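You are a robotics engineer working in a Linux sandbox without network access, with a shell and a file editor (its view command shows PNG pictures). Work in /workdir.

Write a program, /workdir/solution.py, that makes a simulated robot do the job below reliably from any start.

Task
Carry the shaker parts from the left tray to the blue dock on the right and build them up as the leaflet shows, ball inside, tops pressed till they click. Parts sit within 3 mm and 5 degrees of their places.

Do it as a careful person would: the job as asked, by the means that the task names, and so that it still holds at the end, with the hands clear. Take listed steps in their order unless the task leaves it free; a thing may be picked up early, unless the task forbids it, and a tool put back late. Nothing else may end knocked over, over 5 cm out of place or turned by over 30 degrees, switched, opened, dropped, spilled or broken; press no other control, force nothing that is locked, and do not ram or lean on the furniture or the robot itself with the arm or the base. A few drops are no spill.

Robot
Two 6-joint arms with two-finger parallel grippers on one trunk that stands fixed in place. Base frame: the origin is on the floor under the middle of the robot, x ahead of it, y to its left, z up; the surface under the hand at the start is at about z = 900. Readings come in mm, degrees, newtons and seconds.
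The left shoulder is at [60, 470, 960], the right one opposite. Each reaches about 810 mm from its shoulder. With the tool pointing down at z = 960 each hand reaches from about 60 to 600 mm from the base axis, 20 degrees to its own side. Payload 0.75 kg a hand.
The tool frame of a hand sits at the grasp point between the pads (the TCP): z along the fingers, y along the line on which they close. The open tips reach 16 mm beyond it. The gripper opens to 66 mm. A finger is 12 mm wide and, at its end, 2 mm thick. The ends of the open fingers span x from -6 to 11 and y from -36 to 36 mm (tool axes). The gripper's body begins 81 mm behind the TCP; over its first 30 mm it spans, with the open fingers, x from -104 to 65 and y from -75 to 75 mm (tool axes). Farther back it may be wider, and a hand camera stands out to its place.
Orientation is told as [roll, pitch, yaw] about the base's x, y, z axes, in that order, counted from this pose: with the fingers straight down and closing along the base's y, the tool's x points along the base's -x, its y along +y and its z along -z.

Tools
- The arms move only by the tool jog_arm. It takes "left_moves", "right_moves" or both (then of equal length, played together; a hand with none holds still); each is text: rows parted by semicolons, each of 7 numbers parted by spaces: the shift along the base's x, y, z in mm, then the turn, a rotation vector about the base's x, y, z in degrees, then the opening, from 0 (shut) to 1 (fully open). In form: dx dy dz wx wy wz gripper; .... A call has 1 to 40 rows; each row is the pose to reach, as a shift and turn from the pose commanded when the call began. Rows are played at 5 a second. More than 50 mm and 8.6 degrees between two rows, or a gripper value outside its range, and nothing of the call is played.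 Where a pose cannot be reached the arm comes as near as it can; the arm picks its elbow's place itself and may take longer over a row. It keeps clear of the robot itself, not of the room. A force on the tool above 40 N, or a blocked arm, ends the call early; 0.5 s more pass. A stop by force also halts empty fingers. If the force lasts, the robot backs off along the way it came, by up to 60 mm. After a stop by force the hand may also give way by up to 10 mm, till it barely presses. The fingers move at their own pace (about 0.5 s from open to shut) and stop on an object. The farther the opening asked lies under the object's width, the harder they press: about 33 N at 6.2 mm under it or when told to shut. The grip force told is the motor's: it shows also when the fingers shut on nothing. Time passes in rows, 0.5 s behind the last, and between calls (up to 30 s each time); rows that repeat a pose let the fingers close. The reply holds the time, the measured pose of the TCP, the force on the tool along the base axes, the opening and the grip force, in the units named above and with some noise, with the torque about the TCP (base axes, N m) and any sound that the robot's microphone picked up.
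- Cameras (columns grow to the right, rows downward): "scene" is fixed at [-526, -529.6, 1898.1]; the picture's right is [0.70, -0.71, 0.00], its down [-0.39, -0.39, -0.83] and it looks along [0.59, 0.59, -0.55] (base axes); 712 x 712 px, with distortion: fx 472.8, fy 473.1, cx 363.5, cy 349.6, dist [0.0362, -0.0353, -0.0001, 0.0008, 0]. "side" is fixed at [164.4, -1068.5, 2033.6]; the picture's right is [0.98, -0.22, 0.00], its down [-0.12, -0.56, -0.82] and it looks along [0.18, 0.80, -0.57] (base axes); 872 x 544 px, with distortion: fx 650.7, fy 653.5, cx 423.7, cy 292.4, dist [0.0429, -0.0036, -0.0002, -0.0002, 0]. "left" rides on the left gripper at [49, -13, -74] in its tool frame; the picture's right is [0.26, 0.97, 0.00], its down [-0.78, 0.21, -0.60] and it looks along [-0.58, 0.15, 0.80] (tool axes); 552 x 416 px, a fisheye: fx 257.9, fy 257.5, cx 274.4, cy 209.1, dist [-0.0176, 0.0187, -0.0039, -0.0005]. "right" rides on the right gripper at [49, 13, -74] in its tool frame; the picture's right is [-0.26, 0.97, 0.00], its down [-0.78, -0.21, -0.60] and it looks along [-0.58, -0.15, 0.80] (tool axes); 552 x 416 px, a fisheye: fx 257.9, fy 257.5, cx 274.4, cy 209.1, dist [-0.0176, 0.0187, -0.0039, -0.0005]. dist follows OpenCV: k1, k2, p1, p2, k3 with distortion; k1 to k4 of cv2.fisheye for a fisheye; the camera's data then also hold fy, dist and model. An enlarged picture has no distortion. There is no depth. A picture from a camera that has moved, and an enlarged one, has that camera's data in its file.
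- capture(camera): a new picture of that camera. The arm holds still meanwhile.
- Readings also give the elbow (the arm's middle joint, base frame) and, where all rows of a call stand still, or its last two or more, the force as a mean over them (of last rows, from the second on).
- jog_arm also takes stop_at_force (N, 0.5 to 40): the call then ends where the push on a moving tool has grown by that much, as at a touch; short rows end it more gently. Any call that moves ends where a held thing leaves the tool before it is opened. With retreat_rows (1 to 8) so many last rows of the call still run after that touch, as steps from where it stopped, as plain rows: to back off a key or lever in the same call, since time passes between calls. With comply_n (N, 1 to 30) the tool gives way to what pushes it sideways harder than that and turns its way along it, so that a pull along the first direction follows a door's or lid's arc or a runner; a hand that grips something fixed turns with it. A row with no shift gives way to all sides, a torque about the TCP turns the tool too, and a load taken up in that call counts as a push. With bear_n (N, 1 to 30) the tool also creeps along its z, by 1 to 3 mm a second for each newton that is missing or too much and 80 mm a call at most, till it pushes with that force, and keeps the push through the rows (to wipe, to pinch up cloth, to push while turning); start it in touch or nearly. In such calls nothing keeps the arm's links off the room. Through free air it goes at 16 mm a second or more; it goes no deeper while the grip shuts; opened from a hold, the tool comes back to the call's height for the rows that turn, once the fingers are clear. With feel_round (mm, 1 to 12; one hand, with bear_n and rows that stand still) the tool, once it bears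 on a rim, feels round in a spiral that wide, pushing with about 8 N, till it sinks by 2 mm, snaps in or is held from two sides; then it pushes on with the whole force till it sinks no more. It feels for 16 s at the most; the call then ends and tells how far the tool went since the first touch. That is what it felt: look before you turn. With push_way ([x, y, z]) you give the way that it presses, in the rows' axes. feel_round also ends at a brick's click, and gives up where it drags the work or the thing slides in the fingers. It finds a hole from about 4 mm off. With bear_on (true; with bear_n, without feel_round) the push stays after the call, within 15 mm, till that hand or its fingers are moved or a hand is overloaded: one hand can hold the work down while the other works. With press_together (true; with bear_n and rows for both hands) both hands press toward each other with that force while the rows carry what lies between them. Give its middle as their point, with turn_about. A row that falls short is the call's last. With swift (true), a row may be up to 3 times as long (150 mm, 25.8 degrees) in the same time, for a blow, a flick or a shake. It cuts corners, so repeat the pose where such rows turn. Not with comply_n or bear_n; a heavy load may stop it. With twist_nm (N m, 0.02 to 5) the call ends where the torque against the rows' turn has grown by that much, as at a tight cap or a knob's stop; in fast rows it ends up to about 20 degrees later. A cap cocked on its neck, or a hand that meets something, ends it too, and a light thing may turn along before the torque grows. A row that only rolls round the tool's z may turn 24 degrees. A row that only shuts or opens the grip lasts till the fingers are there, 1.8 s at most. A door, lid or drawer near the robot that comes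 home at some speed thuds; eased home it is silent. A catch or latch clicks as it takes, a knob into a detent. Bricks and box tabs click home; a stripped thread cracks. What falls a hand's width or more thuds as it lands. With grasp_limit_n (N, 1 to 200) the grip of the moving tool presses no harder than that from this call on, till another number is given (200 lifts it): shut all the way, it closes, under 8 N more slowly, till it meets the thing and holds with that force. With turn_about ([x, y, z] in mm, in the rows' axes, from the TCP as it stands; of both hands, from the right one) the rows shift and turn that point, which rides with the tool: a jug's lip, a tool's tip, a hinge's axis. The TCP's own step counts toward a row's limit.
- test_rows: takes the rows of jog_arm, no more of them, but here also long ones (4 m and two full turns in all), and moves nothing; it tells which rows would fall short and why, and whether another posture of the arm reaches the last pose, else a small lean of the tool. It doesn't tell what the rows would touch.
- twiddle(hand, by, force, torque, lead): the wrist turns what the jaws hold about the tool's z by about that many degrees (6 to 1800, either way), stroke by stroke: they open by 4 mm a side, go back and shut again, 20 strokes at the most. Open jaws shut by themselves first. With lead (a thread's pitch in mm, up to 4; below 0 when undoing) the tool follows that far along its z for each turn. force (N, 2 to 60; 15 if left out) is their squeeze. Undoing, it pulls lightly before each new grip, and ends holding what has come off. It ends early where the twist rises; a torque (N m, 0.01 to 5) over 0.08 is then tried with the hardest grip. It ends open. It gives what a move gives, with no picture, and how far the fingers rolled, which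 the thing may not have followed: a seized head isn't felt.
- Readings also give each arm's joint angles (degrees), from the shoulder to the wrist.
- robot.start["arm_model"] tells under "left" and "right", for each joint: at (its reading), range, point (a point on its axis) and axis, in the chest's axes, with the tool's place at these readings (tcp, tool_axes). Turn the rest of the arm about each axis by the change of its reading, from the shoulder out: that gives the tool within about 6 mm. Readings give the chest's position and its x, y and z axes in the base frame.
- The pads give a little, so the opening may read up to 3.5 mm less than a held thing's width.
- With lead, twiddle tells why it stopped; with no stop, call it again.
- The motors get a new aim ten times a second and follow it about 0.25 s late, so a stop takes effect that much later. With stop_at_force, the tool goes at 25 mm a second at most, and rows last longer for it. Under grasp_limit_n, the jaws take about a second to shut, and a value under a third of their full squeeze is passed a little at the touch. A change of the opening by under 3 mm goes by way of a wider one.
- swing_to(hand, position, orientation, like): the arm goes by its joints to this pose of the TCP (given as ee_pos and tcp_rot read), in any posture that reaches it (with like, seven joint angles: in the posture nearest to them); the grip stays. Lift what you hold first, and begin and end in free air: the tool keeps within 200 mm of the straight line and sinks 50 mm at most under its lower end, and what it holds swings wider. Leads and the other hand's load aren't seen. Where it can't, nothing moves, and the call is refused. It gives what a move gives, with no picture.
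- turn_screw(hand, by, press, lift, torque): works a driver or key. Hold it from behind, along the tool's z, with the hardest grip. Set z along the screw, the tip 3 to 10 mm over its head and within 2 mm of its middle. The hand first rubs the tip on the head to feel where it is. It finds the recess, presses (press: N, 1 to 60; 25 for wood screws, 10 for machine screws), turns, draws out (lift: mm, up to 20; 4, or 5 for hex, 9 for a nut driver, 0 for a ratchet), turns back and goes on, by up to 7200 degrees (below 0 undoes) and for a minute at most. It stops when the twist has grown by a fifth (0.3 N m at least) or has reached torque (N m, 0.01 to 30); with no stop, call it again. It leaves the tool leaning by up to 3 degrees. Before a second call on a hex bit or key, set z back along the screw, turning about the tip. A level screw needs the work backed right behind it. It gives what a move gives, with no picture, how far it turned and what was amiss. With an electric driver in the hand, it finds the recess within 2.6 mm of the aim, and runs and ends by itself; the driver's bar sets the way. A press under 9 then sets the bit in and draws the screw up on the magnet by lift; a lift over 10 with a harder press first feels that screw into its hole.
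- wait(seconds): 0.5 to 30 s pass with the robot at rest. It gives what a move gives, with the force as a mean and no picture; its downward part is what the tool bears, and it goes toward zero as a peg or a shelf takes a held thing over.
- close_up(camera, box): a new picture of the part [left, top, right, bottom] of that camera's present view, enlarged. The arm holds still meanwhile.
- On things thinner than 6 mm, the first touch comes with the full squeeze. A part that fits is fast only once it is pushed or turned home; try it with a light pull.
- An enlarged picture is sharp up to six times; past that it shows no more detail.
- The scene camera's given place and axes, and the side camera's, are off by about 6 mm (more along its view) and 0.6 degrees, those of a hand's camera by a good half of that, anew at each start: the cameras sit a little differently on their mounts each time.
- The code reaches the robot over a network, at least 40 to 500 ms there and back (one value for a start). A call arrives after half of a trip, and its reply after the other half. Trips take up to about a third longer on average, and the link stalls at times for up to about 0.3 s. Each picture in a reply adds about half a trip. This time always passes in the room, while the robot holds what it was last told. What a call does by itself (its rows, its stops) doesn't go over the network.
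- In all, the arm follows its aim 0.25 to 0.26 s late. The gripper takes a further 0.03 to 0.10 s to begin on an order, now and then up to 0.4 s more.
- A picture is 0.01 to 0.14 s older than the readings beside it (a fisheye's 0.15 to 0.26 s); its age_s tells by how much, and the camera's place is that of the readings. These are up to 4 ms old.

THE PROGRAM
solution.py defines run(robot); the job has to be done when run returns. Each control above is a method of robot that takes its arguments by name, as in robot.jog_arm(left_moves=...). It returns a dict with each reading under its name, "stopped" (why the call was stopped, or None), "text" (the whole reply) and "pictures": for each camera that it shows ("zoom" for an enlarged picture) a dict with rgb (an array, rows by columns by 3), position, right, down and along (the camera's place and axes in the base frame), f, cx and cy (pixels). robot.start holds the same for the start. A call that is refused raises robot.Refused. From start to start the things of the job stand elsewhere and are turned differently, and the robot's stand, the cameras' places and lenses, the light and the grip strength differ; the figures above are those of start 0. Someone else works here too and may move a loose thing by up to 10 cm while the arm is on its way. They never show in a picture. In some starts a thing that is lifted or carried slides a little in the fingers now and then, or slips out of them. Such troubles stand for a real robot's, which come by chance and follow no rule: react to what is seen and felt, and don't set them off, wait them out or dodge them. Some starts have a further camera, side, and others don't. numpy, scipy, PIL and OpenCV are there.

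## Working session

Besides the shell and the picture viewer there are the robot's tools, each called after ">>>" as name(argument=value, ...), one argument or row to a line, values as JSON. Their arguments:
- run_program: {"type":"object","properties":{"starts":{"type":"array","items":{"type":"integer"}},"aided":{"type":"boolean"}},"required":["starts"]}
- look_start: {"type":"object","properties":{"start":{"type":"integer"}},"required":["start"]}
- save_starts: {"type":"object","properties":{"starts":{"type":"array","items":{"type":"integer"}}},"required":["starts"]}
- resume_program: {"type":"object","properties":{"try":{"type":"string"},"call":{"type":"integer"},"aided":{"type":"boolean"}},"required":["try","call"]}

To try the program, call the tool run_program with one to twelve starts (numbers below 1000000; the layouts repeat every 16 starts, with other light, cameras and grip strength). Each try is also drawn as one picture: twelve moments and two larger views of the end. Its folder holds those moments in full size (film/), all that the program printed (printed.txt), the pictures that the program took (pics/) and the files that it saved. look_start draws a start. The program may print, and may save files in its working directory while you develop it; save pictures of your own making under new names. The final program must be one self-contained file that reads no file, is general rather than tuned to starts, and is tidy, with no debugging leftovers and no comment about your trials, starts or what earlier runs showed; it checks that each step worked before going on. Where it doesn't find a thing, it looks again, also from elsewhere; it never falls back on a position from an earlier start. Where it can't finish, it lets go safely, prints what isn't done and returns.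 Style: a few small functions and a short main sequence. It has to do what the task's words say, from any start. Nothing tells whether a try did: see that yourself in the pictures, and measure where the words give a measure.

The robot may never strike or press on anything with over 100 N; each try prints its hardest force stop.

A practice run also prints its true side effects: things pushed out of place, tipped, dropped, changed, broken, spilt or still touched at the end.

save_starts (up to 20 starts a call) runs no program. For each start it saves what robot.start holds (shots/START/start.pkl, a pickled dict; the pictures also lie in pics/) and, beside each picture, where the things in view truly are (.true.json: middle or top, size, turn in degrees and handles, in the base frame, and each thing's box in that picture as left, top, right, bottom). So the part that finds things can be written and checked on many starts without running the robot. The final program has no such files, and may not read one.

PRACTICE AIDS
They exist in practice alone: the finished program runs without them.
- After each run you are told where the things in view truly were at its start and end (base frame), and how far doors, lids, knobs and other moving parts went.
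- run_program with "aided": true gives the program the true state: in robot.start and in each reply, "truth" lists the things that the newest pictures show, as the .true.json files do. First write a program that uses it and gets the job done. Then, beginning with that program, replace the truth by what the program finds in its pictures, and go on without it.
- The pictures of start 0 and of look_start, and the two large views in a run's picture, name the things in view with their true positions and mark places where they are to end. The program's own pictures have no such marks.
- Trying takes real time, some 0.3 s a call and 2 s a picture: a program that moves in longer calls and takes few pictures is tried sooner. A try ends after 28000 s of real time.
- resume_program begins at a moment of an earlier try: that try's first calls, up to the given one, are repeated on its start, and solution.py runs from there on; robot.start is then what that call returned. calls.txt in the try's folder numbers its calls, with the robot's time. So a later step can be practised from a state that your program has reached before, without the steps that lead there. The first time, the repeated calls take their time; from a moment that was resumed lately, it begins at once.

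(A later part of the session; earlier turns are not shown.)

```bash
cd /workdir && cat src/c_vision.py
```

```text
# ---------------------------------------------------------------- seeing

FAINT = 0.06    # slope of an edge that barely shows


def pixels(picture, rays):
    """Where rays, given in the camera's axes, fall in a picture."""
    off_axis = norm(rays[..., :2], axis=-1, keepdims=True) + 1e-9
    angle = np.arctan2(off_axis, rays[..., 2:])
    if picture.get("model") == "fisheye":
        spread = angle * np.polyval([*picture["dist"][::-1], 1], angle ** 2)
    else:
        spread = np.tan(np.minimum(angle, 1.5))
    focal = [picture["f"], picture.get("fy", picture["f"])]
    return rays[..., :2] / off_axis * spread * focal + [picture["cx"], picture["cy"]]


def camera_pose(picture):
    axes = np.array([picture["right"], picture["down"], picture["along"]]).T
    return frame(picture["position"], Rotation.from_matrix(axes).as_rotvec(degrees=True))


def sample(image, at, border=cv2.BORDER_REPLICATE):
    return cv2.remap(image, np.float32(at), None, cv2.INTER_LINEAR, borderMode=border)


class View:
    """A hand camera's picture, redrawn as by a pinhole camera that looks straight at a target."""

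    SIZE = 440

    def __init__(self, picture, camera, target, radius, fingers):
        self.camera, self.pose = camera, aimed(place(camera), target)
        self.scale = 2 * radius / self.SIZE
        self.focal = norm(target - place(camera)) / self.scale
        self.eye, self.to_view = place(camera), inv(self.pose)
        steps = (np.arange(self.SIZE) - self.SIZE / 2) / self.focal
        rays = np.dstack([*np.meshgrid(steps, steps), np.ones((self.SIZE, self.SIZE))])
        source = pixels(picture, rays @ (inv(camera) @ self.pose)[:3, :3].T)
        self.rgb = sample(np.float32(picture["rgb"]), source)
        self.tone = np.sqrt(cv2.GaussianBlur(self.rgb, (0, 0), 0.8) + 4)
        clear = sample(np.ones(picture["rgb"].shape[:2], np.uint8), source, cv2.BORDER_CONSTANT)
        for corners in fingers:
            cv2.fillConvexPoly(clear, cv2.convexHull(np.int32(self.project(corners))), 0)
        self.clear = cv2.erode(clear, np.ones((7, 7)), borderValue=0)

    def project(self, points):
        seen = apply(self.to_view, points)
        return seen[..., :2] * (self.focal / np.maximum(seen[..., 2:], 5)) + self.SIZE / 2

    def cells(self, at):
        """Rows and columns of the pixels nearest to these picture positions."""
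        index = np.clip(at + 0.5, 0, self.SIZE - 1).astype(int)
        return index[..., 1], index[..., 0]

    def trace(self, pose, points, tangents):
        """Picture positions and normals of a curve."""
        at = self.project(apply(pose, points))
        along = unit(self.project(apply(pose, points + 0.1 * tangents)) - at)
        return at, along[..., ::-1] * [-1, 1]

    def outline(self, shape, pose, others=()):
        """The shape's visible edge points, with their positions and normals in the picture."""
        points, tangents = shape.outline(place(inv(pose) @ self.pose))
        at, normals = self.trace(pose, points, tangents)
        points = apply(pose, points)
        shown = self.clear[self.cells(at)] > 0
        for other, where in others:
            shown &= ~other.hides(apply(inv(where), points), place(inv(where) @ self.pose), 1)
        return points[shown], at[shown], normals[shown]

    @cached_property
    def grain(self):
        """Per pixel a complex number: twice the angle of its edge's normal, and its clearness."""
        across, down = (cv2.Sobel(self.tone, -1, *order) / 8 for order in [(1, 0), (0, 1)])
        doubled = (across + 1j * down) ** 2
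        return doubled.sum(2) / (abs(doubled).sum(2) + FAINT ** 2) * self.clear

    def alignment(self, at, normals):
        """From 1, where an edge with this normal passes, to -1, where one crosses it."""
        return (self.grain[self.cells(at)] / (normals @ [1, 1j]) ** 2).real ** 3

    def likeness(self, shape, spots):
        """How well the outline of the upright shape runs along edges at each of the spots."""
        likeness, ways = np.zeros(len(spots)), spots - self.eye
        bands = np.round(norm(ways[:, :2], axis=1) / 10) * 10
        in_view = self.clear[self.cells(self.project(spots + UP * shape.height / 2))] > 0
        for band in np.unique(bands[in_view]):
            these = in_view & (bands == band)
            points, tangents = shape.outline(np.array([-band, 0, -ways[these, 2].mean()]))
            poses = frame(spots[these], np.outer(bearing(ways[these]), UP))
            likeness[these] = self.alignment(*self.trace(poses, points[::2], tangents[::2])).mean(1)
        return likeness

    def edges_near(self, at, normals, reach, darker=False):
        """Offset (pixels) and clearness (0 to 1) of the best edge along each normal."""
        step = max(0.5, reach / 25)
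        offsets = np.arange(-int(reach / step) - 2, int(reach / step) + 3) * step
        line = at[:, None] + normals[:, None] * offsets[:, None]
        along = normals[:, None, ::-1] * [1, -1]
        profile = sum(sample(self.tone, line + k * along) for k in (-3, -1.5, 0, 1.5, 3)) / 5
        change = (profile[:, 2:] - profile[:, :-2]) / (2 * step)
        slope = np.maximum(change[..., 0], 0) if darker else norm(change, axis=2)
        before, here, after = slope[:, :-2], slope[:, 1:-1], slope[:, 2:]
        aligned = np.clip(2 * self.alignment(line[:, 2:-2], normals[:, None]), 0, 1)
        peaks = here * (here > before) * (here >= after) * aligned
        nearness = np.exp(-(offsets[2:-2] / reach) ** 2)
        best = np.arange(len(at)), (np.sqrt(peaks) * nearness).argmax(1)
        bend = np.minimum(before[best] - 2 * here[best] + after[best], -1e-9)
        fine = np.clip((before[best] - after[best]) / (2 * bend), -1, 1)
        return offsets[2:-2][best[1]] + step * fine, aligned[best] * np.minimum(peaks[best] / (2 * FAINT), 1)


@dataclass
class Sighting:
    pose: np.ndarray
    match: float            # share of the visible outline that lies on edges
    certainty: np.ndarray   # inverse covariance of the shift and turn


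def clearest(sightings, least=0.0):
    good = [sighting for sighting in sightings if sighting.match >= least]
    return max(good, key=lambda sighting: sighting.match, default=None)


def edge_equations(view, shape, pose, reach, others, darker):
    """How a small step of the pose moves each outline point, and how far off its edge lies (mm)."""
    points, at, normals = view.outline(shape, pose, others)
    if not len(points):
        return np.zeros((0, 6)), np.zeros(0), np.zeros(0)
    offsets, weights = view.edges_near(at, normals, max(reach / view.scale, 2), darker)
    nudged = apply(moved(pose, 0.01 * np.eye(6)) @ inv(pose), points)
    slopes = ((view.project(nudged) - at) * normals).sum(2).T / 0.01
    return slopes * view.scale, offsets * view.scale, weights


def fit(view, shape, guess, doubt, reaches, others=(), darker=False, start=np.zeros(6)):
    """Pull the shape's outline onto the edges; doubt tells how far off the guess may be."""
    pose, prior = moved(guess, start), np.diag(np.array(doubt, float) ** -2)
    grain = max(0.15, 0.6 * view.scale)
    for reach in reaches:
        slopes, offsets, clearness = edge_equations(view, shape, pose, reach, others, darker)
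        step, pull = np.zeros(6), prior @ gap(guess, pose)
        for width in np.geomspace(max(reach, grain), max(reach / 4, grain), 5):
            weights = clearness / (1 + ((offsets - slopes @ step) / width) ** 2) ** 2
            weighted = slopes.T * weights / (3 * width) ** 2
            certainty = weighted @ slopes + prior
            step = np.linalg.solve(certainty, weighted @ offsets + pull)
        pose = moved(pose, step)
    hits = clearness * (abs(offsets - slopes @ step) < 2 * grain)
    return Sighting(pose, hits.sum() / max(len(hits), 40), certainty)


def best_fit(view, shape, guess, doubt, others):
    """Fit from many starts, since shiny things show false edges beside the true ones."""
    starts = np.random.default_rng(0).uniform(-1, 1, (20, 6)) * np.linspace(0, 2, 20)[:, None] ** 0.5
    return clearest(fit(view, shape, guess, doubt, (doubt[0] + 1, 2.5, 1.5, 1, 0.6), others, start=start)
                    for start in starts * doubt)


def darkness(rgb):
    return np.clip(2 - 4 * rgb[..., 0] / np.percentile(rgb[..., 0], 85), 0, 1)


def blueness(rgb):
    return np.clip(8 * (rgb[..., 2] - rgb[..., 0]) / (rgb[..., 2] + 20), 0, 1)


def spot_slab(view, slab):
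    """Rough pose of the plate: where the counter has a patch of its size and tint."""
    tint = blueness if slab is DOCK else darkness
    cell, span = 5.0, int(slab.radius / 5) + 5
    xs, ys = np.arange(0, 900, cell), view.eye[1] + np.arange(-600, 600, cell)
    at = view.project(grid(xs, ys, [COUNTER + slab.height])).reshape(len(xs), len(ys), 2)
    plan = np.float32((tint(view.rgb) - 0.5) * view.clear)[view.cells(at)]
    steps = np.arange(-span, span + 1) * cell
    found = []
    for yaw in range(-90, 90, 5):
        local = apply(frame(turn=-yaw * UP), grid(steps, steps, [0]))
        beyond = slab.beyond(local).reshape(len(steps), -1)
        inside, border = beyond < -3, (beyond > 3) & (beyond < 22)
        score = cv2.filter2D(plan, -1, inside / inside.sum() - border / border.sum(),
                             borderType=cv2.BORDER_CONSTANT)
        i, j = np.unravel_index(score.argmax(), score.shape)
        found.append((score[i, j], xs[i], ys[j], yaw))
    score, x, y, yaw = max(found)
    return frame((x, y, COUNTER), yaw * UP) if score > 0.45 else None


def fit_slab(view, slab, guess, reach, tilt):
    """Fit the plate's border first, then all of it, whichever way round matches better."""
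    border = Slab(slab.name, (*2 * slab.half, slab.height), slab.rounding)
    doubt = [2 * reach, 2 * reach, 4 * tilt, tilt, tilt, reach / 3]
    rough = fit(view, border, guess, doubt, np.geomspace(reach, 2, 6), darker=True).pose
    ways = [rough, rough @ frame(turn=180 * UP)] if slab.rings else [rough]
    return clearest(fit(view, slab, way, doubt, (3, 2, 1.5, 1, 1)) for way in ways)


def sight_slab(view, slab, expected, tilt):
    """Look for the plate both where it is expected and anywhere in the view."""
    guesses = [(expected, 6), (spot_slab(view, slab), 20)]
    return clearest((fit_slab(view, slab, guess, reach, tilt)
                     for guess, reach in guesses if guess is not None), 0.65)
```

```bash
cd /workdir && cat src/d_arm.py
```

```text
# ---------------------------------------------------------------- arms

JOINTS = [0, 1, 3, 4, 5, 6]
DROOP = np.array([0, 0.9, 0.5, 0, 0.05, 0])                # mean lag of the joints behind their aim
STICKING = np.array([0.1, 0.7, 0.33, 0.12, 0.15, 0.1])     # what friction adds to it, either way
FIRM = 28.0    # the hardest push, in newtons
# Joint angles short of the limits, of a stretched elbow or wrist and of a shoulder leaning back.
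WORKING = np.array([[-120, -42, 27, -100, 20, -165], [120, 65, 170, 100, 122, 165]])
# Sections of a finger: its extent in the tool's x, in y beyond half the opening, and its z.
FINGER = [((-1.5, 8.5), (0, 2.5), [16]), ((-19, 19), (5, 23), [-34]),
          ((-29, 28), (7, 27), [-48]), ((-29, 28), (7, 27), [-66])]
HAND = np.concatenate([grid((-22, 28), np.linspace(-75, 75, 7), [-80]),    # rail
                       grid((45, 66), (-23, 0, 23), (-72, -95)),           # camera
                       grid((-104, -70), (-25, 25), (-88, -135)),          # bracket
                       grid((-35, 35), (-35, 35), (-140, -185, -230))])    # wrist


def finger_pieces(opening):
    """Corners of the convex pieces that make up the fingers."""
    sections = [grid(*section) + [0, opening / 2, 0] for section in FINGER]
    return np.array([np.concatenate(pair) * [1, side, 1]
                     for pair in zip(sections, sections[1:]) for side in (-1, 1)])


def hand_points(opening):
    pieces = finger_pieces(opening)
    blades = np.linspace(pieces[:2, :4], pieces[:2, 4:], 5)
    return np.concatenate([blades.reshape(-1, 3), *pieces[4:], HAND])


class Chain:
    """The arm's nominal kinematics."""

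    def __init__(self, model, chest):
        self.zero, self.limits = np.array(model["at"])[JOINTS], np.array(model["range"])[JOINTS]
        self.axes = unit(np.array(model["axis"])[JOINTS])
        self.points = np.array(model["point"])[JOINTS] + chest
        turn = Rotation.from_matrix(np.array(model["tool_axes"]).T).as_rotvec(degrees=True)
        self.tool = frame(np.add(model["tcp"], chest), turn)
        self.twists = np.zeros((6, 4, 4))
        self.twists[:, :3, :3] = np.cross(np.eye(3), self.axes[:, None])
        self.twists[:, :3, 3] = np.cross(self.points, self.axes)

    def links(self, joints):
        angles = np.radians(joints - self.zero)[..., None, None]
        turns = (np.eye(4) + np.sin(angles) * self.twists
                 + (1 - np.cos(angles)) * (self.twists @ self.twists))
        for k in range(1, 6):
            turns[..., k, :, :] = turns[..., k - 1, :, :] @ turns[..., k, :, :]
        return turns

    def forward(self, joints):
        return self.links(joints)[..., 5, :, :] @ self.tool

    def jacobian(self, joints):
        links = self.links(joints)
        axes = (links[..., :3, :3] @ self.axes[..., None])[..., 0]
        points = apply(links, self.points[:, None])[..., 0, :]
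        levers = place(links[..., 5:, :, :] @ self.tool) - points
        return np.swapaxes(np.concatenate([np.radians(np.cross(axes, levers)), axes], -1), -1, -2)

    def inverse(self, pose, seed=None):
        """Joint angles that come nearest to the pose (or poses), by default with the elbow up."""
        joints = self.facing(pose) if seed is None else seed
        for _ in range(14):
            slopes = self.jacobian(joints)
            across = np.swapaxes(slopes, -1, -2)
            miss = gap(pose, self.forward(joints))[..., None]
            step = np.linalg.solve(across @ slopes + 1e-3 * np.eye(6), across @ miss)[..., 0]
            step /= np.maximum(abs(step).max(-1, keepdims=True) / 25, 1)
            joints = np.clip(joints + step, *self.limits.T)
            if abs(step).max() < 1e-3:
                break
        return joints

    def facing(self, pose):
        """A bent posture that is turned toward the pose."""
        way = bearing(place(pose) - self.points[0])
        swing = (way - bearing(self.points[4] - self.points[0])) * self.axes[0, 2]
        roll = (bearing(pose[..., :3, 1]) - way + 90) % 360 - 180
        roll = roll * -np.sign(self.axes[5] @ self.tool[:3, 2])
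        return np.stack(np.broadcast_arrays(self.zero[0] + swing, 5, 85, 0, 70, roll), -1)


class Arm:
    """One arm with its camera. Its poses are true ones: the readings, set right by calibration."""

    def __init__(self, robot, side):
        self.robot, self.side, self.sign = robot, side, 1 if side == "left" else -1
        self.chain = Chain(robot.start["arm_model"][side], np.array(robot.start["chest position"]))
        self.shoulder, self.sounds = self.chain.points[1], ""
        self.read(robot.wait(seconds=0.5))
        self.lens = robot.capture(camera=side)["pictures"][side]
        self.told_mount = inv(self.chain.forward(self.joints)) @ camera_pose(self.lens)
        self.set_errors(np.zeros(18))
        self.aim, self.droop = self.joints - DROOP / 2, DROOP
        self.opening = FULL_OPEN
        self.load = self.hold = None    # the part in the hand, and its pose in the tool's frame

    def set_errors(self, errors):
        """Six joint offsets, then a shift and turn each for the camera's mount and the shoulder."""
        self.errors, self.offsets = errors, errors[:6]
        self.mount = moved(self.told_mount, errors[6:12])
        self.base = moved(frame(self.shoulder), errors[12:]) @ frame(-self.shoulder)

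    def read(self, reply):
        turn = Rotation.from_euler("xyz", reply[f"{self.side}_tcp_rot"], degrees=True)
        told = frame(reply[f"{self.side}_ee_pos"], turn.as_rotvec(degrees=True)) @ attitude(0, 0)
        self.joints = self.chain.inverse(told, np.array(reply[f"{self.side}_joint angles"])[JOINTS])
        self.width, self.push = reply[f"{self.side}_width"], reply[f"{self.side}_ft_force"][2]
        self.sounds += str(reply.get("heard") or "")
        return reply

    def pose_at(self, joints):
        return self.base @ self.chain.forward(joints + self.offsets)

    @property
    def pose(self):
        return self.pose_at(self.joints)

    def joints_for(self, pose):
        return self.chain.inverse(inv(self.base) @ pose) - self.offsets

    def ease(self, pose):
        """Degrees that the joints have to spare at the pose; below zero it is out of reach."""
        joints = self.joints_for(pose)
        spare = np.minimum(joints - WORKING[0], WORKING[1] - joints).min(-1)
        return np.where(norm(gap(pose, self.pose_at(joints)), axis=-1) < 0.5, spare, -90)

    def play(self, aims, openings=None):
        """Command these joint angles, a row each."""
        steps = gap(self.chain.forward(np.array(aims)), self.chain.forward(self.aim))
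        openings = np.broadcast_to(self.opening if openings is None else openings, len(steps))
        rows = np.c_[steps, np.clip(openings / FULL_OPEN, 0, 1)]
        text = "; ".join(" ".join(f"{value:.3f}" for value in row) for row in rows)
        stopped = self.read(self.robot.jog_arm(**{f"{self.side}_moves": text}))["stopped"]
        self.aim, self.opening = aims[-1], openings[-1]
        if stopped:
            self.aim = self.joints - DROOP
            raise Trouble(f"the {self.side} arm was stopped: {stopped}")

    def path(self, start, goal, pace):
        """Joint angles along the straight way, pace mm apart, or by the joints where that fails."""
        way = gap(goal, start)
        count = int(max(norm(way[:3]) / pace, norm(way[3:]) / 6)) + 1
        poses = between(start, goal, count + 1)
        path = self.joints_for(poses)
        if self.ease(poses).min() < -10 or abs(np.diff(path, axis=0)).max() > 40:
            return np.linspace(path[0], path[-1], int(abs(path[-1] - path[0]).sum() / 6) + count + 1)
        return path

    def move(self, goal, pace=30.0):
        """Go to the pose, pace mm a row, aiming ahead of the joints' droop and friction."""
        way, path = gap(goal, self.pose), self.path(self.pose, goal, pace)
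        steps = np.diff(path, axis=0)
        lag = np.clip(self.joints - self.aim, self.droop - STICKING, self.droop + STICKING)
        aims = []
        for joints, step in zip(path, [steps[0], *steps]):
            lag = np.where(abs(step) > 0.03, self.droop - np.sign(step) * STICKING, lag)
            aims.append(joints - lag)
        aims.append(aims[-1])
        for first in range(0, len(aims), 40):
            self.play(aims[first:first + 40])
        lag = self.joints - self.aim
        if norm(way) < 40:
            self.droop = np.clip(self.droop, lag - STICKING, lag + STICKING)
        else:
            self.droop = (self.droop + DROOP) / 2

    def settle(self, goal, within=1.0):
        """Go to the pose and correct until the readings agree."""
        for _ in range(10):
            miss = gap(goal, self.pose)
            if norm(miss * [1, 1, 0.5, 0.7, 0.7, 0.3]) < within:
                return
            self.move(goal, 12)

    def nudge(self, goal, down):
        """A small step down or up, steered back over the goal by the joints that stick least."""
        slopes, steering = self.chain.jacobian(self.joints + self.offsets), [0, 4]
        step = np.linalg.solve(slopes, [0, 0, -down, 0, 0, 0])
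        aside = np.clip(gap(goal, self.pose)[:2], -2, 2)
        step[steering] += np.linalg.solve(slopes[:2, steering], aside / 2)
        self.play([self.aim + step])

    def land(self, goal):
        """Sink toward the goal until the load rests on something."""
        heights = [gap(self.pose, goal)[2]]
        while heights[-1] > -6:
            self.nudge(goal, 1.5)
            heights.append(gap(self.pose, goal)[2])
            stalled = sum(height < heights[-1] + 1.2 for height in heights[:-1])
            if stalled >= (3 if heights[-1] < 3 or self.push > 9 else 10) or self.push > FIRM:
                return

    def press(self, goal):
        """Press ever harder until something snaps in; tells whether it did."""
        for _ in range(30):
            if "snap" in self.sounds or "click" in self.sounds:
                return True
            if self.push > FIRM:
                break
            self.nudge(goal, 2)
        return False

    def relax(self, goal):
        """Take the push off without lifting."""
        level = self.pose[2, 3]
        for _ in range(30):
            if self.push < 4.5 or self.pose[2, 3] > level + 1.5:
                return
            self.nudge(goal, -1.5)

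    def grip(self, opening, rows=1):
        """Move the fingers to this opening over so many rows."""
        openings = np.linspace(self.opening, opening, rows + 1)[1:]
        self.play([self.aim] * (rows + 1), [*openings, opening])

    def rest(self):
        for _ in range(6):
            before = self.pose
            self.read(self.robot.wait(seconds=0.5))
            if norm(gap(self.pose, before)) < 1:
                return

    def snap(self, target, radius, with_fingers=False):
        """An enlarged picture of what lies within radius of the target."""
        camera = self.pose @ self.mount
        ring = circle(radius, norm(target - place(camera)), 24)[0]
        at = pixels(self.lens, apply(inv(camera) @ aimed(place(camera), target), ring))
        size = self.lens["rgb"].shape[1::-1]
        box = np.clip([at.min(0) - 1, at.max(0) + 2], 0, size).astype(int)
        if np.ptp(box, axis=0).min() < 16 or np.ptp(at, axis=0).max() > 0.7 * size[1]:
            picture = self.robot.capture(camera=self.side)["pictures"][self.side]
        else:
            picture = self.robot.close_up(camera=self.side, box=box.ravel().tolist())["pictures"]["zoom"]
        self.joints = self.chain.inverse(camera_pose(picture) @ inv(self.told_mount), self.joints)
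        masked = [] if with_fingers else apply(self.pose, finger_pieces(self.width))
        return View(picture, self.pose @ self.mount, target, radius, masked)

    def viewpoint(self, target, swing, slant, distance, ahead=14):
        """The tool pose whose camera sees the target from that side, slant and distance."""
        turn = attitude(bearing(target - self.shoulder) + swing, np.subtract(slant, ahead))
        sight = unit(np.array([-np.tan(np.radians(ahead)), -self.mount[1, 3] / 150, 1]))
        return frame(target) @ turn @ frame(-place(self.mount) - np.multiply.outer(distance, sight))
```

```bash
cd /workdir && cat src/e_calibration.py src/f_scene.py
```

```text
# ---------------------------------------------------------------- calibration

ARM_DOUBT = np.repeat([1.5, 0.8, 0.8, 3, 2.5, 2, 3, 0.4, 6, 0.4], [1] * 6 + [3] * 4)
VIEW_DOUBT = np.repeat([0.2, 0.05], 3)


class Calibration:
    """Finds both arms' errors, and where the plates lie, from sightings of plates and fingertips."""

    def __init__(self, arms):
        self.shots = {arm: [] for arm in arms}
        self.plates = {}

    def count(self, arm, mark):
        return sum(shot[0] is mark for shot in self.shots[arm])

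    def note(self, arm, view, mark, sighting):
        weight = np.linalg.cholesky(inv(inv(sighting.certainty) + np.diag(VIEW_DOUBT ** 2))).T
        self.shots[arm].append((mark, arm.joints, view.camera, sighting.pose, weight))
        start = [arm.errors for arm in self.shots]
        start += [(*pose[:2, 3], bearing(pose[:3, 0])) for pose in self.plates.values()]
        self.assume(least_squares(self.misfit, np.concatenate(start), loss="soft_l1", f_scale=2).x)

    def assume(self, values):
        errors, spots = np.split(values, [len(self.shots) * len(ARM_DOUBT)])
        for arm, own in zip(self.shots, errors.reshape(-1, len(ARM_DOUBT))):
            arm.set_errors(own)
        for plate, (x, y, yaw) in zip(self.plates, spots.reshape(-1, 3)):
            self.plates[plate] = frame((x, y, COUNTER), yaw * UP)

    def misfit(self, values):
        self.assume(values)
        misses = [arm.errors / ARM_DOUBT for arm in self.shots]
        for arm in filter(self.shots.get, self.shots):
            marks, joints, cameras, seen, weights = map(np.array, zip(*self.shots[arm]))
            tools = arm.pose_at(joints)
            poses = np.array([self.plates.get(mark, tool) for mark, tool in zip(marks, tools)])
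            miss = gap(cameras @ inv(tools @ arm.mount) @ poses, seen)
            misses.append((weights @ miss[..., None]).ravel())
        return np.concatenate(misses)

    def add_plate(self, arm, view, plate):
        tilt = 2 if len(self.shots[arm]) > 3 else 6
        if sighting := sight_slab(view, plate, self.plates.get(plate), tilt):
            self.plates.setdefault(plate, sighting.pose)
            self.note(arm, view, plate, sighting)

    def add_fingertips(self, arm, view):
        rough = fit(view, FINGERTIPS, arm.pose, [4, 4, 4, 1, 1, 1], (8, 6, 4, 2)).pose
        sighting = fit(view, FINGERTIPS, rough, [9, 9, 9, 3, 3, 3], (2.5, 1.5, 1, 0.6))
        if sighting.match > 0.9:
            self.note(arm, view, FINGERTIPS, sighting)


# ---------------------------------------------------------------- the counter and what is on it

# How far off a guessed pose may be.
STANDING = [4, 4, 1, 0.3, 0.3, 0.01]
SEATED = [2, 2, 1, 1, 1, 0.01]
HELD = [4, 4, 5, 5, 5, 0.01]
# How well an outline has to match. Things that can look like a piece of another come last.
LEAST_MATCH = {SHAKER_SEAT: 0.4, JIGGER_SEAT: 0.4, TIN: 0.58, CUP: 0.42, STRAINER: 0.48, JIGGER: 0.55,
               CAP: 0.65, BALL: 0.65}


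class Scene:
    """Where things were last seen."""

    def __init__(self, left, right):
        self.left, self.right = left, right
        self.plates, self.poses, self.cups, self.built = {}, {}, [], []

    def put_plate(self, plate, pose):
        if plate is DOCK:
            for part in self.built:
                self.poses[part] = pose @ inv(self.plates[DOCK]) @ self.poses[part]
        self.poses.update({seat: pose @ spot for seat, spot in plate.seats.items()})
        self.plates[plate] = pose

    def put(self, shape, pose):
        """Enter a thing in place of whatever was taken to stand there."""
        def apart(where):
            return norm(place(where) - place(pose)) > shape.radius

        self.cups = list(filter(apart, self.cups))
        self.poses = {other: where for other, where in self.poses.items()
                      if apart(where) or other not in self.loose()}
        if shape is CUP:
            self.cups.append(pose)
        else:
            self.poses[shape] = pose

    def loose(self):
        return [shape for shape in LEAST_MATCH if shape not in [*DOCK.seats, *self.built]]

    def things(self):
        return [*self.poses.items(), *((CUP, pose) for pose in self.cups)]

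    def goal(self, part):
        base, height = STEPS[part]
        return self.poses[base] @ frame(UP * height)

    def lane(self, ahead, y):
        """A point on the counter, so far ahead of the line through tray and dock."""
        dock, tray = place(self.plates[DOCK]), place(self.plates[TRAY])
        return np.array([np.interp(y, (dock[1], tray[1]), (dock[0], tray[0])) + ahead, y, COUNTER])

    def beyond(self, plate, points):
        return plate.beyond(apply(inv(self.plates[plate]), points))

    def on_ground(self, points):
        level = (COUNTER + TRAY_FLOOR * (self.beyond(TRAY, points) < 0)
                 + DOCK.height * (self.beyond(DOCK, points) < 0))
        return np.concatenate([points[..., :2], level[..., None]], -1)

    def room(self, points, but_at=None):
        """Least distance of each set of points from all that stands on the counter."""
        z = points[..., 2] - COUNTER
        distances = [shape.distance(apply(inv(pose), points)) for shape, pose in self.things()
                     if but_at is None or norm(pose[:2, 3] - but_at[:2]) > 10]
        if self.plates:
            distances += [np.maximum(abs(self.beyond(TRAY, points) + 2) - 2, z - TRAY.height),
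                          np.maximum(self.beyond(DOCK, points), z - DOCK.height)]
        return np.min([z + 10, *distances], axis=(0, -1))

    def explains(self, shape, spot, eye):
        """Whether a known thing accounts for what looks like this shape at the spot."""
        order = list(LEAST_MATCH)
        middle = spot[None] + place(shape.middle)
        return any(norm(place(pose) - spot) < 8 if other is shape
                   else other.hides(apply(inv(pose), middle), place(inv(pose) @ frame(eye)))[0]
                   for other, pose in self.things() if order.index(other) <= order.index(shape))


def travel(scene, arm, goal):
    """Go to the pose, over whatever is in the way."""
    points = hand_points(arm.width)
    if arm.load:
        points = np.concatenate([points, apply(arm.hold, arm.load.points)])
    route = [arm.pose, goal]
    for level in np.arange(min(arm.pose[2, 3], goal[2, 3]), COUNTER + 300, 10):
        route = [raised(pose, max(level - pose[2, 3], 0)) for pose in route]
        if scene.room(apply(arm.pose_at(arm.path(*route, 15)), points)).min() > 30:
            break
    for pose in (*route, goal):
        if norm(gap(pose, arm.pose)) > 10:
            arm.move(pose)


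def park(scene, arm):
    home = frame((250, 430 * arm.sign, COUNTER + 300)) @ attitude(-10 * arm.sign, 5)
    if norm(gap(home, arm.pose)) > 40:
        arm.move(raised(arm.pose, max(COUNTER + 250 - arm.pose[2, 3], 0)))
        travel(scene, arm, home)


def make_way(scene, arm):
    park(scene, scene.left if arm is scene.right else scene.right)


def look(scene, arm, target, radius, swing=0, slant=30, distance=360):
    """Go to where the camera sees the target about so, and take an enlarged picture."""
    changes = grid([0, -15, 15, -30, 30], range(-20, 41, 5), range(-80, 201, 40))
    poses = arm.viewpoint(target, *(changes + [swing, slant, distance]).T)
    cost = (norm(changes / [20, 10, 60], axis=1) + 10 * np.maximum(-arm.ease(poses), 0)
            + 100 * np.maximum(COUNTER + 170 - poses[:, 2, 3], 0)
            + 100 * np.maximum(35 - scene.room(apply(poses, hand_points(arm.width))), 0))
    make_way(scene, arm)
    travel(scene, arm, poses[cost.argmin()])
    arm.rest()
    return arm.snap(target, radius)


def sight(scene, arm, shape, guess, doubt):
    """Fit the shape in an enlarged picture of where it should be."""
    view = arm.snap(place(guess @ shape.middle), shape.size + 12)
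    others = [(other, pose) for other, pose in scene.things() if other is not shape
              and (other not in scene.loose() or norm(place(pose) - place(guess)) > shape.radius)]
    if arm.load not in (None, shape):
        others.append((arm.load, arm.pose @ arm.hold))
    return best_fit(view, shape, guess, doubt, others)


def measure(scene, arm, shape, guess, doubt):
    """The pose of a thing that has to be near the guess."""
    arm.rest()
    sighting = sight(scene, arm, shape, guess, doubt)
    if sighting.match < 0.8 * LEAST_MATCH[shape]:
        raise Trouble(f"the {shape.name} does not show where it was expected")
    return sighting.pose


def scan(scene, target, swing=0, slant=30):
    """Look at the counter round the target and take note of what stands there."""
    arm = scene.left if target[1] > 0 else scene.right
    view = look(scene, arm, target + 20 * UP, 170, swing, slant)
    steps = np.arange(-170, 171, 2.5)
    spots = scene.on_ground(target + grid(steps, steps, [0]))
    for shape in scene.loose():
        likeness = view.likeness(shape, spots)
        while likeness.max() > 0.35:
            spot = spots[likeness.argmax()]
            likeness[norm(spots - spot, axis=1) < 1.5 * shape.radius] = 0
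            if not scene.explains(shape, spot, view.eye):
                sighting = sight(scene, arm, shape, frame(spot), STANDING)
                if sighting.match > LEAST_MATCH[shape]:
                    scene.put(shape, sighting.pose)
            if shape in scene.poses and norm(place(scene.poses[shape]) - spot) < 8:
                break


def find(scene, part):
    """Look for the part where it was last seen, then all over the counter, from several sides."""
    tray, dock = place(scene.plates[TRAY]), place(scene.plates[DOCK])
    last = scene.poses.pop(part, None)
    centre = tray if last is None else place(last)
    tiles = sorted((scene.lane(ahead, y) for ahead in (-50, 110)
                    for y in np.arange(tray[1] + 240, dock[1] - 200, -160)),
                   key=lambda tile: norm(tile - centre))
    sides = [(0, 30), (45, 25), (-45, 35)]
    looks = [] if last is None else [(centre, *side) for side in sides]
    for target, swing, slant in looks + [(tile, *side) for side in sides for tile in tiles]:
        scan(scene, target, swing, slant)
        if part in scene.poses:
            if norm(place(scene.poses[part]) - target) > 40:
                scan(scene, place(scene.poses[part]))
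            return
    raise Lost(f"the {part.name} is nowhere to be seen")


def find_plate(scene, arm, plate):
    for y, swing in [(300, 0), (150, 20), (450, -20)]:
        view = look(scene, arm, np.array([400, y * arm.sign, COUNTER]), 450, swing, 25, 420)
        if (pose := spot_slab(view, plate)) is not None:
            return pose
    raise Trouble(f"the {arm.side} hand sees no {plate.name}")


def calibrate(scene):
    """Each arm looks at its own plate from all round, then at the other one's."""
    left, right = scene.left, scene.right
    calibration = Calibration([left, right])
    around = [(0, 5), (110, 5), (55, 35), (0, 25), (-110, 5), (-55, 35), (0, 40), (0, -5)]
    for arm, plate in [(right, DOCK), (left, TRAY), (left, DOCK), (right, TRAY)]:
        own = plate not in calibration.plates
        pose = find_plate(scene, arm, plate) if own else calibration.plates[plate]
        angles = around if own else [(0, 55), (-25 * arm.sign, 55), (15 * arm.sign, 45)]
        distance = 1.3 * plate.radius + 140 if own else 520
        for swing, slant in angles:
            view = look(scene, arm, place(pose), plate.radius + 45, swing, slant, distance)
            if not calibration.count(arm, FINGERTIPS):
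                calibration.add_fingertips(arm, arm.snap(place(arm.pose), 55, with_fingers=True))
            calibration.add_plate(arm, view, plate)
            pose = calibration.plates.get(plate, pose)
        if calibration.count(arm, plate) < 0.6 * len(angles):
            raise Trouble(f"the {arm.side} arm could not be calibrated")
    for plate, pose in calibration.plates.items():
        scene.put_plate(plate, pose)
```

```bash
cd /workdir && cat src/g_handling.py src/h_job.py; cat dev/build.sh dev/hooks.py dev/off.py dev/sh.py dev/sub.py
```

```text
# ---------------------------------------------------------------- handling

PAD = np.array([3.5, 0, 12])    # where the fingers touch what they hold, in the tool's frame
GRIP = {TIN: 82, BALL: 14, STRAINER: 44.5, CAP: 14, JIGGER: 60}    # height of the pads on a part
BALL_FALL = 81.0    # the fingers cannot take the ball nearer to the tin's bottom
TILTS, SWINGS = np.arange(-10, 46, 5), np.arange(-150, 151, 10)


def girth(part):
    """Width of what the fingers have to pass and hold."""
    return 2 * part.radius_at(np.linspace(GRIP[part], part.height)).max()


def gape(part):
    return min(girth(part) + 14, FULL_OPEN)


def hover(part):
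    """How far above a grasp the fingertips are clear of the part."""
    return part.height - GRIP[part] + 22


def awkwardness(scene, arm, part, foot, tools):
    """What speaks against each of these tool poses for holding the part that stands at foot."""
    ends = [tools, raised(tools, hover(part))]
    ease = np.min([arm.ease(end) for end in ends], 0)
    room = np.min([scene.room(apply(end, hand_points(gape(part))), foot) for end in ends], 0)
    swing = (bearing(tools[:, :3, 1]) - bearing(foot - arm.shoulder) + 90) % 360 - 180
    return (((180 - lean(tools)) / 20) ** 2 + (swing / 90) ** 2
            + np.exp((8 - ease) / 4) + np.exp((14 - room) / 3))


def plan(scene, arm, part, *feet):
    """The least awkwardness of taking the part to each foot in turn, and the grasp for it."""
    tilt, swing = grid(TILTS, SWINGS).T
    tools = [frame(foot + UP * GRIP[part]) @ attitude(bearing(foot - arm.shoulder) + swing, tilt)
             @ frame(-PAD) for foot in feet]
    first, *later = (awkwardness(scene, arm, part, *each).reshape(len(TILTS), -1)
                     for each in zip(feet, tools))
    costs = first + sum(cost.min(1, keepdims=True) for cost in later)
    return costs.min(), tools[0][costs.argmin()]


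def placing(scene, arm, foot):
    """The handiest tool pose that has the load upright on foot."""
    tools = frame(foot, np.outer(range(0, 360, 5), UP)) @ inv(arm.hold)
    return tools[awkwardness(scene, arm, arm.load, foot, tools).argmin()]


def aligned(arm, foot):
    """The tool pose nearest to the present one that has the load upright on foot."""
    pose = arm.pose @ arm.hold
    return frame(foot, bearing(pose[:3, 0]) * UP) @ inv(arm.hold)


def holding(arm):
    return arm.load is not None and arm.width > arm.opening + 2


def check_hold(scene, arm):
    """See how the load sits in the fingers now."""
    if not holding(arm):
        raise Trouble(f"the {arm.load.name} is not in the {arm.side} hand")
    doubt = HELD[:3] + STANDING[3:] if arm.load is BALL else HELD
    pose = measure(scene, arm, arm.load, arm.pose @ arm.hold, doubt)
    arm.hold = inv(arm.pose) @ pose


def pick(scene, arm, part, grasp):
    """Come down on the part, looking again on the way, then take and lift it."""
    from_foot = frame(-place(scene.poses[part])) @ grasp
    make_way(scene, arm)
    travel(scene, arm, raised(grasp, hover(part) + 20))
    for height, opening, within in [(hover(part), FULL_OPEN, 2), (0, gape(part), 1)]:
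        scene.poses[part] = measure(scene, arm, part, scene.poses[part], STANDING)
        grasp = frame(place(scene.poses[part])) @ from_foot
        arm.grip(opening)
        arm.move(raised(grasp, height + 3), 8)
        arm.settle(raised(grasp, height), within)
    pose = measure(scene, arm, part, scene.poses[part], STANDING)
    if norm(place(arm.pose) - place(pose) - place(from_foot)) > 4:
        raise Trouble(f"the fingers did not get round the {part.name}")
    del scene.poses[part]
    arm.load, arm.hold = part, inv(arm.pose) @ pose
    arm.grip(girth(part) - 11, 5)
    arm.move(raised(arm.pose, 30), 10)
    check_hold(scene, arm)


def lower(scene, arm, foot, height):
    """Line the load up at that height over foot and let it down. Tells whether it got there."""
    arm.move(raised(aligned(arm, foot), height + 6), 15)
    check_hold(scene, arm)
    goal = aligned(arm, foot)
    arm.settle(raised(goal, height), 1.5)
    arm.land(goal)
    check_hold(scene, arm)
    return (arm.pose @ arm.hold)[2, 3] - foot[2] < 5


def release(scene, arm, opening):
    part = arm.load
    arm.relax(arm.pose)
    scene.poses[part], arm.load = arm.pose @ arm.hold, None
    arm.grip(opening, 6)
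    arm.move(raised(arm.pose, hover(part) + 10), 8)
    arm.grip(FULL_OPEN)


def set_down(scene, arm, foot):
    part = arm.load
    travel(scene, arm, raised(placing(scene, arm, foot), 35))
    if not lower(scene, arm, foot, 12):
        raise Trouble(f"the {part.name} did not come down on the counter")
    release(scene, arm, gape(part))
    scene.poses[part] = measure(scene, arm, part, frame(foot), STANDING)


def free_spot(scene, part, *trips):
    """The best place between the arms to stand the part on, for trips given as (arm, other end)."""
    spots = [scene.lane(ahead, y) for ahead, y in grid([-45, 0, 45], range(-130, 71, 40))]
    costs = [np.exp((40 - scene.room(spot + part.points + 35 * UP, None)) / 5)
             + sum(plan(scene, arm, part, spot, *ends)[0] for arm, *ends in trips) for spot in spots]
    return spots[np.argmin(costs)]


# ---------------------------------------------------------------- the job

def drop_off(scene, part):
    """Where the part's foot is when the hand lets go of it in the dock."""
    base, height = STEPS[part]
    return place(scene.poses[base] @ frame(UP * (height + BALL_FALL * (part is BALL))))


def fetch(scene, part):
    """Get the part into the right hand, by way of the counter if only the left one reaches it."""
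    left, right, target = scene.left, scene.right, drop_off(scene, part)
    find(scene, part)
    if plan(scene, right, part, place(scene.poses[part]), target)[0] > 6:
        middle = scene.lane(0, 10)
        for spot in np.linspace(middle, place(scene.poses[part]), 3)[:2]:
            scan(scene, spot)
        foot = place(scene.poses[part])
        spot = free_spot(scene, part, (left, foot), (right, target))
        pick(scene, left, part, plan(scene, left, part, foot, spot)[1])
        set_down(scene, left, spot)
    pick(scene, right, part, plan(scene, right, part, place(scene.poses[part]), target)[1])


def build_in(scene, part):
    """Put the part in the right hand onto its base, and press it home if it is a top."""
    arm, (base, height) = scene.right, STEPS[part]
    clear = base.height - height - BALL_FALL * (part is BALL) + 12
    for _ in range(4):
        goal = placing(scene, arm, drop_off(scene, part))
        travel(scene, arm, raised(frame(35 * np.cross(goal[:3, 1], UP)) @ goal, clear + 12))
        check_hold(scene, arm)
        scene.poses[base] = measure(scene, arm, base, scene.poses[base], SEATED)
        foot, arm.sounds = drop_off(scene, part), ""
        if part is BALL:
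            arm.settle(raised(aligned(arm, foot), clear), 1.5)
            arm.settle(aligned(arm, foot), 1.5)
            return release(scene, arm, girth(part) + 4)
        if lower(scene, arm, foot, clear):
            if part in (STRAINER, CAP) and not arm.press(aligned(arm, foot)):
                raise Trouble(f"the {part.name} did not click")
            arm.relax(aligned(arm, foot))
            return release(scene, arm, gape(part))
        arm.relax(arm.pose)
    raise Trouble(f"the {part.name} does not go onto the {base.name}")


def verify(scene, part):
    """See that the part sits in its place."""
    arm, goal = scene.right, scene.goal(part)
    if part is BALL:
        arm.settle(frame(place(goal - arm.pose @ arm.mount) * [1, 1, 0]) @ arm.pose, 3)
    pose = scene.poses[part] = measure(scene, arm, part, goal, SEATED)
    if norm(place(pose - goal)) > (9 if part is BALL else 3) or lean(pose) > 5:
        raise Trouble(f"the {part.name} does not sit right")


def install(scene, part):
    fetch(scene, part)
    build_in(scene, part)
    verify(scene, part)
    scene.built.append(part)


def let_go(scene, arm):
    """Stand what the hand still holds on the counter, and take the hand away."""
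    part = arm.load
    if holding(arm):
        set_down(scene, arm, free_spot(scene, part, (arm,)))
    elif part:
        scene.poses[part], arm.load = frame(scene.on_ground(place(arm.pose)[None])[0]), None
    arm.move(raised(arm.pose, 40), 10)
    arm.grip(FULL_OPEN)


def run(robot):
    scene = Scene(Arm(robot, "left"), Arm(robot, "right"))
    try:
        calibrate(scene)
        for part in STEPS:
            for _ in range(4):
                try:
                    install(scene, part)
                    break
                except Lost:
                    raise
                except (Trouble, robot.Refused) as trouble:
                    print(f"Trying again: {trouble}.")
                    for arm in (scene.left, scene.right):
                        let_go(scene, arm)
            else:
                raise Lost(f"the {part.name} could not be built in")
    except (Trouble, robot.Refused) as trouble:
        print(f"Giving up: {trouble}.")
    for arm in (scene.left, scene.right):
        park(scene, arm)
    undone = [part.name for part in STEPS if part not in scene.built]
    print(f"Not done: {', '.join(undone)}." if undone else "The shaker is built.")
cd /workdir
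case $1 in
 fast) (cat src/*.py dev/hooks.py; python dev/known.py; [ -n "$2" ] && cat $2) > solution.py;;
 full) cat src/*.py dev/hooks.py $2 > solution.py;;
 final) cat src/*.py > solution.py;;
esac
python -c "import solution"


# ======== development hooks
import pickle as _pk, time as _time, sys as _sys, builtins as _bi
np.set_printoptions(precision=2,suppress=True,linewidth=200)
LOG=[]; PLAYS=[]; OUT={}; CALLS=[0]; LAST={}
def P(*a): _bi.print(f'[{CALLS[0]}]',*a,file=open('out.txt','a'))
def print(*a): _bi.print(*a); P('PRINT',*a)
def _stack(n=7):
    f=_sys._getframe(2); o=[]
    while f and len(o)<n:
        if not f.f_code.co_name.startswith(('_','<')): o.append(f.f_code.co_name)
        f=f.f_back
    return o
TN={'tin':'shaker tin','ball':'chilling ball','strainer':'strainer top','cap':'shaker cap','jigger':'copper jigger'}
class _Spy:
    def __init__(s,r): s._r=r; s.start=r.start; s.Refused=r.Refused
    def __getattr__(s,n):
        f=getattr(s._r,n)
        def _g(**k):
            CALLS[0]+=1; r=f(**k)
            if r.get('heard'): P('HEARD',r['heard'],n,_stack())
            if r.get('stopped'): P('STOPPED',r['stopped'],_stack())
            if n in('capture','close_up'): LAST['truth']=r.get('truth') or []
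            LAST['clock']=r.get('clock',LAST.get('clock')); return r
        return _g
_vinit=View.__init__
def _vi(self,picture,*a,**k):
    _vinit(self,picture,*a,**k); self.picture=picture
View.__init__=_vi
_snap=Arm.snap
def _sn(self,target,radius,*a,**k):
    v=_snap(self,target,radius,*a,**k)
    p=dict(v.picture); p['png']=cv2.imencode('.png',p.pop('rgb'))[1]
    LOG.append(dict(side=self.side,joints=self.joints,errors=self.errors,width=self.width,target=np.array(target),radius=radius,pic=p,pose=self.pose,camera=v.camera,told_mount=self.told_mount,call=CALLS[0],stack=_stack(),truth=LAST.get('truth')))
    return v
Arm.snap=_sn
_play=Arm.play
def _pl(self,*a,**k):
    try: return _play(self,*a,**k)
    finally: PLAYS.append(dict(side=self.side,q=self.joints,aim=self.aim,pose=self.pose,push=self.push,width=self.width,call=CALLS[0],stack=_stack()))
Arm.play=_pl
_bf=best_fit
def best_fit(view,shape,guess,doubt,others):
    s=_bf(view,shape,guess,doubt,others); t=[(t['centre'],t.get('tilt')) for t in LAST.get('truth',[]) if t['name']==TN.get(shape.name)]
    LOG[-1].update(items=[(shape.name,s.pose)],match=s.match,guess=guess,doubt=doubt,others=[(o.name,p) for o,p in others])
    P(f'  #{len(LOG)-1}',LOG[-1]['side'][0],'/'.join([n for n in LOG[-1]['stack'] if n not in('sight','measure')][:2]),shape.name,'%.2f'%s.match,'d',gap(s.pose,guess)[:5],'at',place(s.pose@shape.middle).round(1),'lean %.1f'%lean(s.pose),*t)
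    return s
def _trace(name,fmt):
    f=globals()[name]
    def _w(*a,**k):
        r=f(*a,**k); P(name,fmt(a,r)); return r
    globals()[name]=_w
_trace('scan',lambda a,r:(a[1:],[s.name for s in a[0].poses if s in a[0].loose()],len(a[0].cups)))
_trace('pick',lambda a,r:(a[1].side,a[2].name,'tilt %.0f width %.1f'%(180-lean(a[3]),a[1].width)))
_trace('free_spot',lambda a,r:r)
_trace('lower',lambda a,r:(bool(r),place(a[1].pose@a[1].hold)-a[2],a[1].push))
_trace('install',lambda a,r:(a[1].name,LAST['clock']))
_cal=calibrate
def calibrate(scene):
    key=round(float(np.sum(scene.left.robot.start['pictures']['scene']['position']))+scene.left.robot.start['pictures']['scene']['f'],1)
    if key in globals().get('KNOWN',{}):
        c=Calibration([scene.left,scene.right]); c.plates={DOCK:None,TRAY:None}; c.assume(np.array(KNOWN[key]))
        for pl,po in c.plates.items(): scene.put_plate(pl,po)
    else: _cal(scene)
    OUT['key']=key; OUT['x']=np.concatenate([scene.left.errors,scene.right.errors]+[(*p[:2,3],bearing(p[:3,0])) for p in scene.plates.values()]); P('calibrated',OUT['x'][36:])
_run=run
def run(robot):
    t=_time.time()
    try: _run(_Spy(robot))
    finally:
        P('real %.0f cpu %.0f'%(_time.time()-t,_time.process_time()),'pictures',len(LOG))
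        st=dict(robot.start); st['pictures']={k:dict(v,rgb=np.zeros(v['rgb'].shape[:2]+(0,))) for k,v in st.get('pictures',{}).items()}
        _pk.dump(dict(log=LOG,start=st,plays=PLAYS,**OUT),open('log.pkl','wb'))
"""offline helpers"""
import sys,glob,pickle,json,os
sys.path[:0]=['/workdir']
from mont import mont
for _f in sorted(glob.glob('/workdir/src/*.py')): exec(compile(open(_f).read(),_f,'exec'))
np.set_printoptions(precision=2,suppress=True,linewidth=200)
class Fake:
    def __init__(s,st): s.start=st
    def wait(s,**k): return s.start
    def capture(s,camera): return s.start
def load(run):
    d=pickle.load(open(f'/workdir/runs/{run}/log.pkl','rb'))
    if 'left' not in d['start']['pictures']: d['start']['pictures']=pickle.load(open('/workdir/shots/0/start.pkl','rb'))['pictures']
    d['arms']={s:Arm(Fake(d['start']),s) for s in('left','right')}
    for l in d['log']:
        d['arms'][l['side']].told_mount=l['told_mount']
    for a in d['arms'].values(): a.set_errors(a.errors)
    return d
def view_of(d,l,target=None,radius=None,own=False,bare=False):
    a=d['arms'][l['side']]; a.width=l['width']; a.joints=l['joints']
    if own: a.set_errors(l['errors'])
    p=dict(l['pic'],rgb=cv2.imdecode(l['pic']['png'],1))
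    return View(p,a.pose@a.mount,l['target'] if target is None else target,radius or l['radius'],[] if bare else apply(a.pose,finger_pieces(a.width)))
def truth(s):
    T={}
    for k in os.listdir('/workdir/shots'):
      if int(k)%16==s%16:
        for f in glob.glob(f'/workdir/shots/{k}/pics/*.true.json'):
            for t in json.load(open(f))['things']:
                if t['name']=='plastic cup': T.setdefault('cups',{})[tuple(t['centre'])]=t
                else: T[t['name']]=t
    return T
def show(v,items=(),gamma=.7,k=1):
    im=(255*(v.rgb/255)**gamma).astype(np.uint8)[...,::-1].copy(); im[v.clear==0]=im[v.clear==0]//2+np.uint8([60,0,0])
    im=cv2.resize(im,None,fx=k,fy=k)
    for n,(shape,pose) in enumerate(items):
        for u in v.outline(shape,pose)[1]: cv2.circle(im,tuple(np.round(((u+.5)*k-.5)*16).astype(int).tolist()),10,[(0,255,0),(0,0,255),(255,255,0),(0,255,255),(255,0,255),(255,128,0)][min(n,5)],-1,cv2.LINE_AA,4)
    return np.ascontiguousarray(np.rot90(im,-1))
NM={s.name:s for s in [*LEAST_MATCH,DOCK,TRAY]}
exec(open('/workdir/dev/off.py').read())
d=load(sys.argv[1]); idx=eval(sys.argv[2]) if len(sys.argv)>2 else range(len(d['log']))
cols=int(sys.argv[3]) if len(sys.argv)>3 else 6
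ims=[];lb=[]
for i in idx:
    if i>=len(d['log']): break
    l=d['log'][i]; ims.append(show(view_of(d,l,own=True),[(NM[n],p) for n,p in l.get('items',[])] if len(sys.argv)<5 else [],k=1 if cols>3 else 2)); lb.append(f"{i} {l['side'][0]} {l.get('match',0):.2f} {[n for n in l['stack'] if n not in('sight','measure')][0]}")
os.system('rm -f /workdir/v/*.png'); mont(ims,'/workdir/v/a.png',cols,1680//cols,lb)
def sub(p,*pairs):
    s=open(p).read()
    for a,b in zip(pairs[::2],pairs[1::2]):
        assert a in s,(p,a); s=s.replace(a,b)
    open(p,'w').write(s)
```

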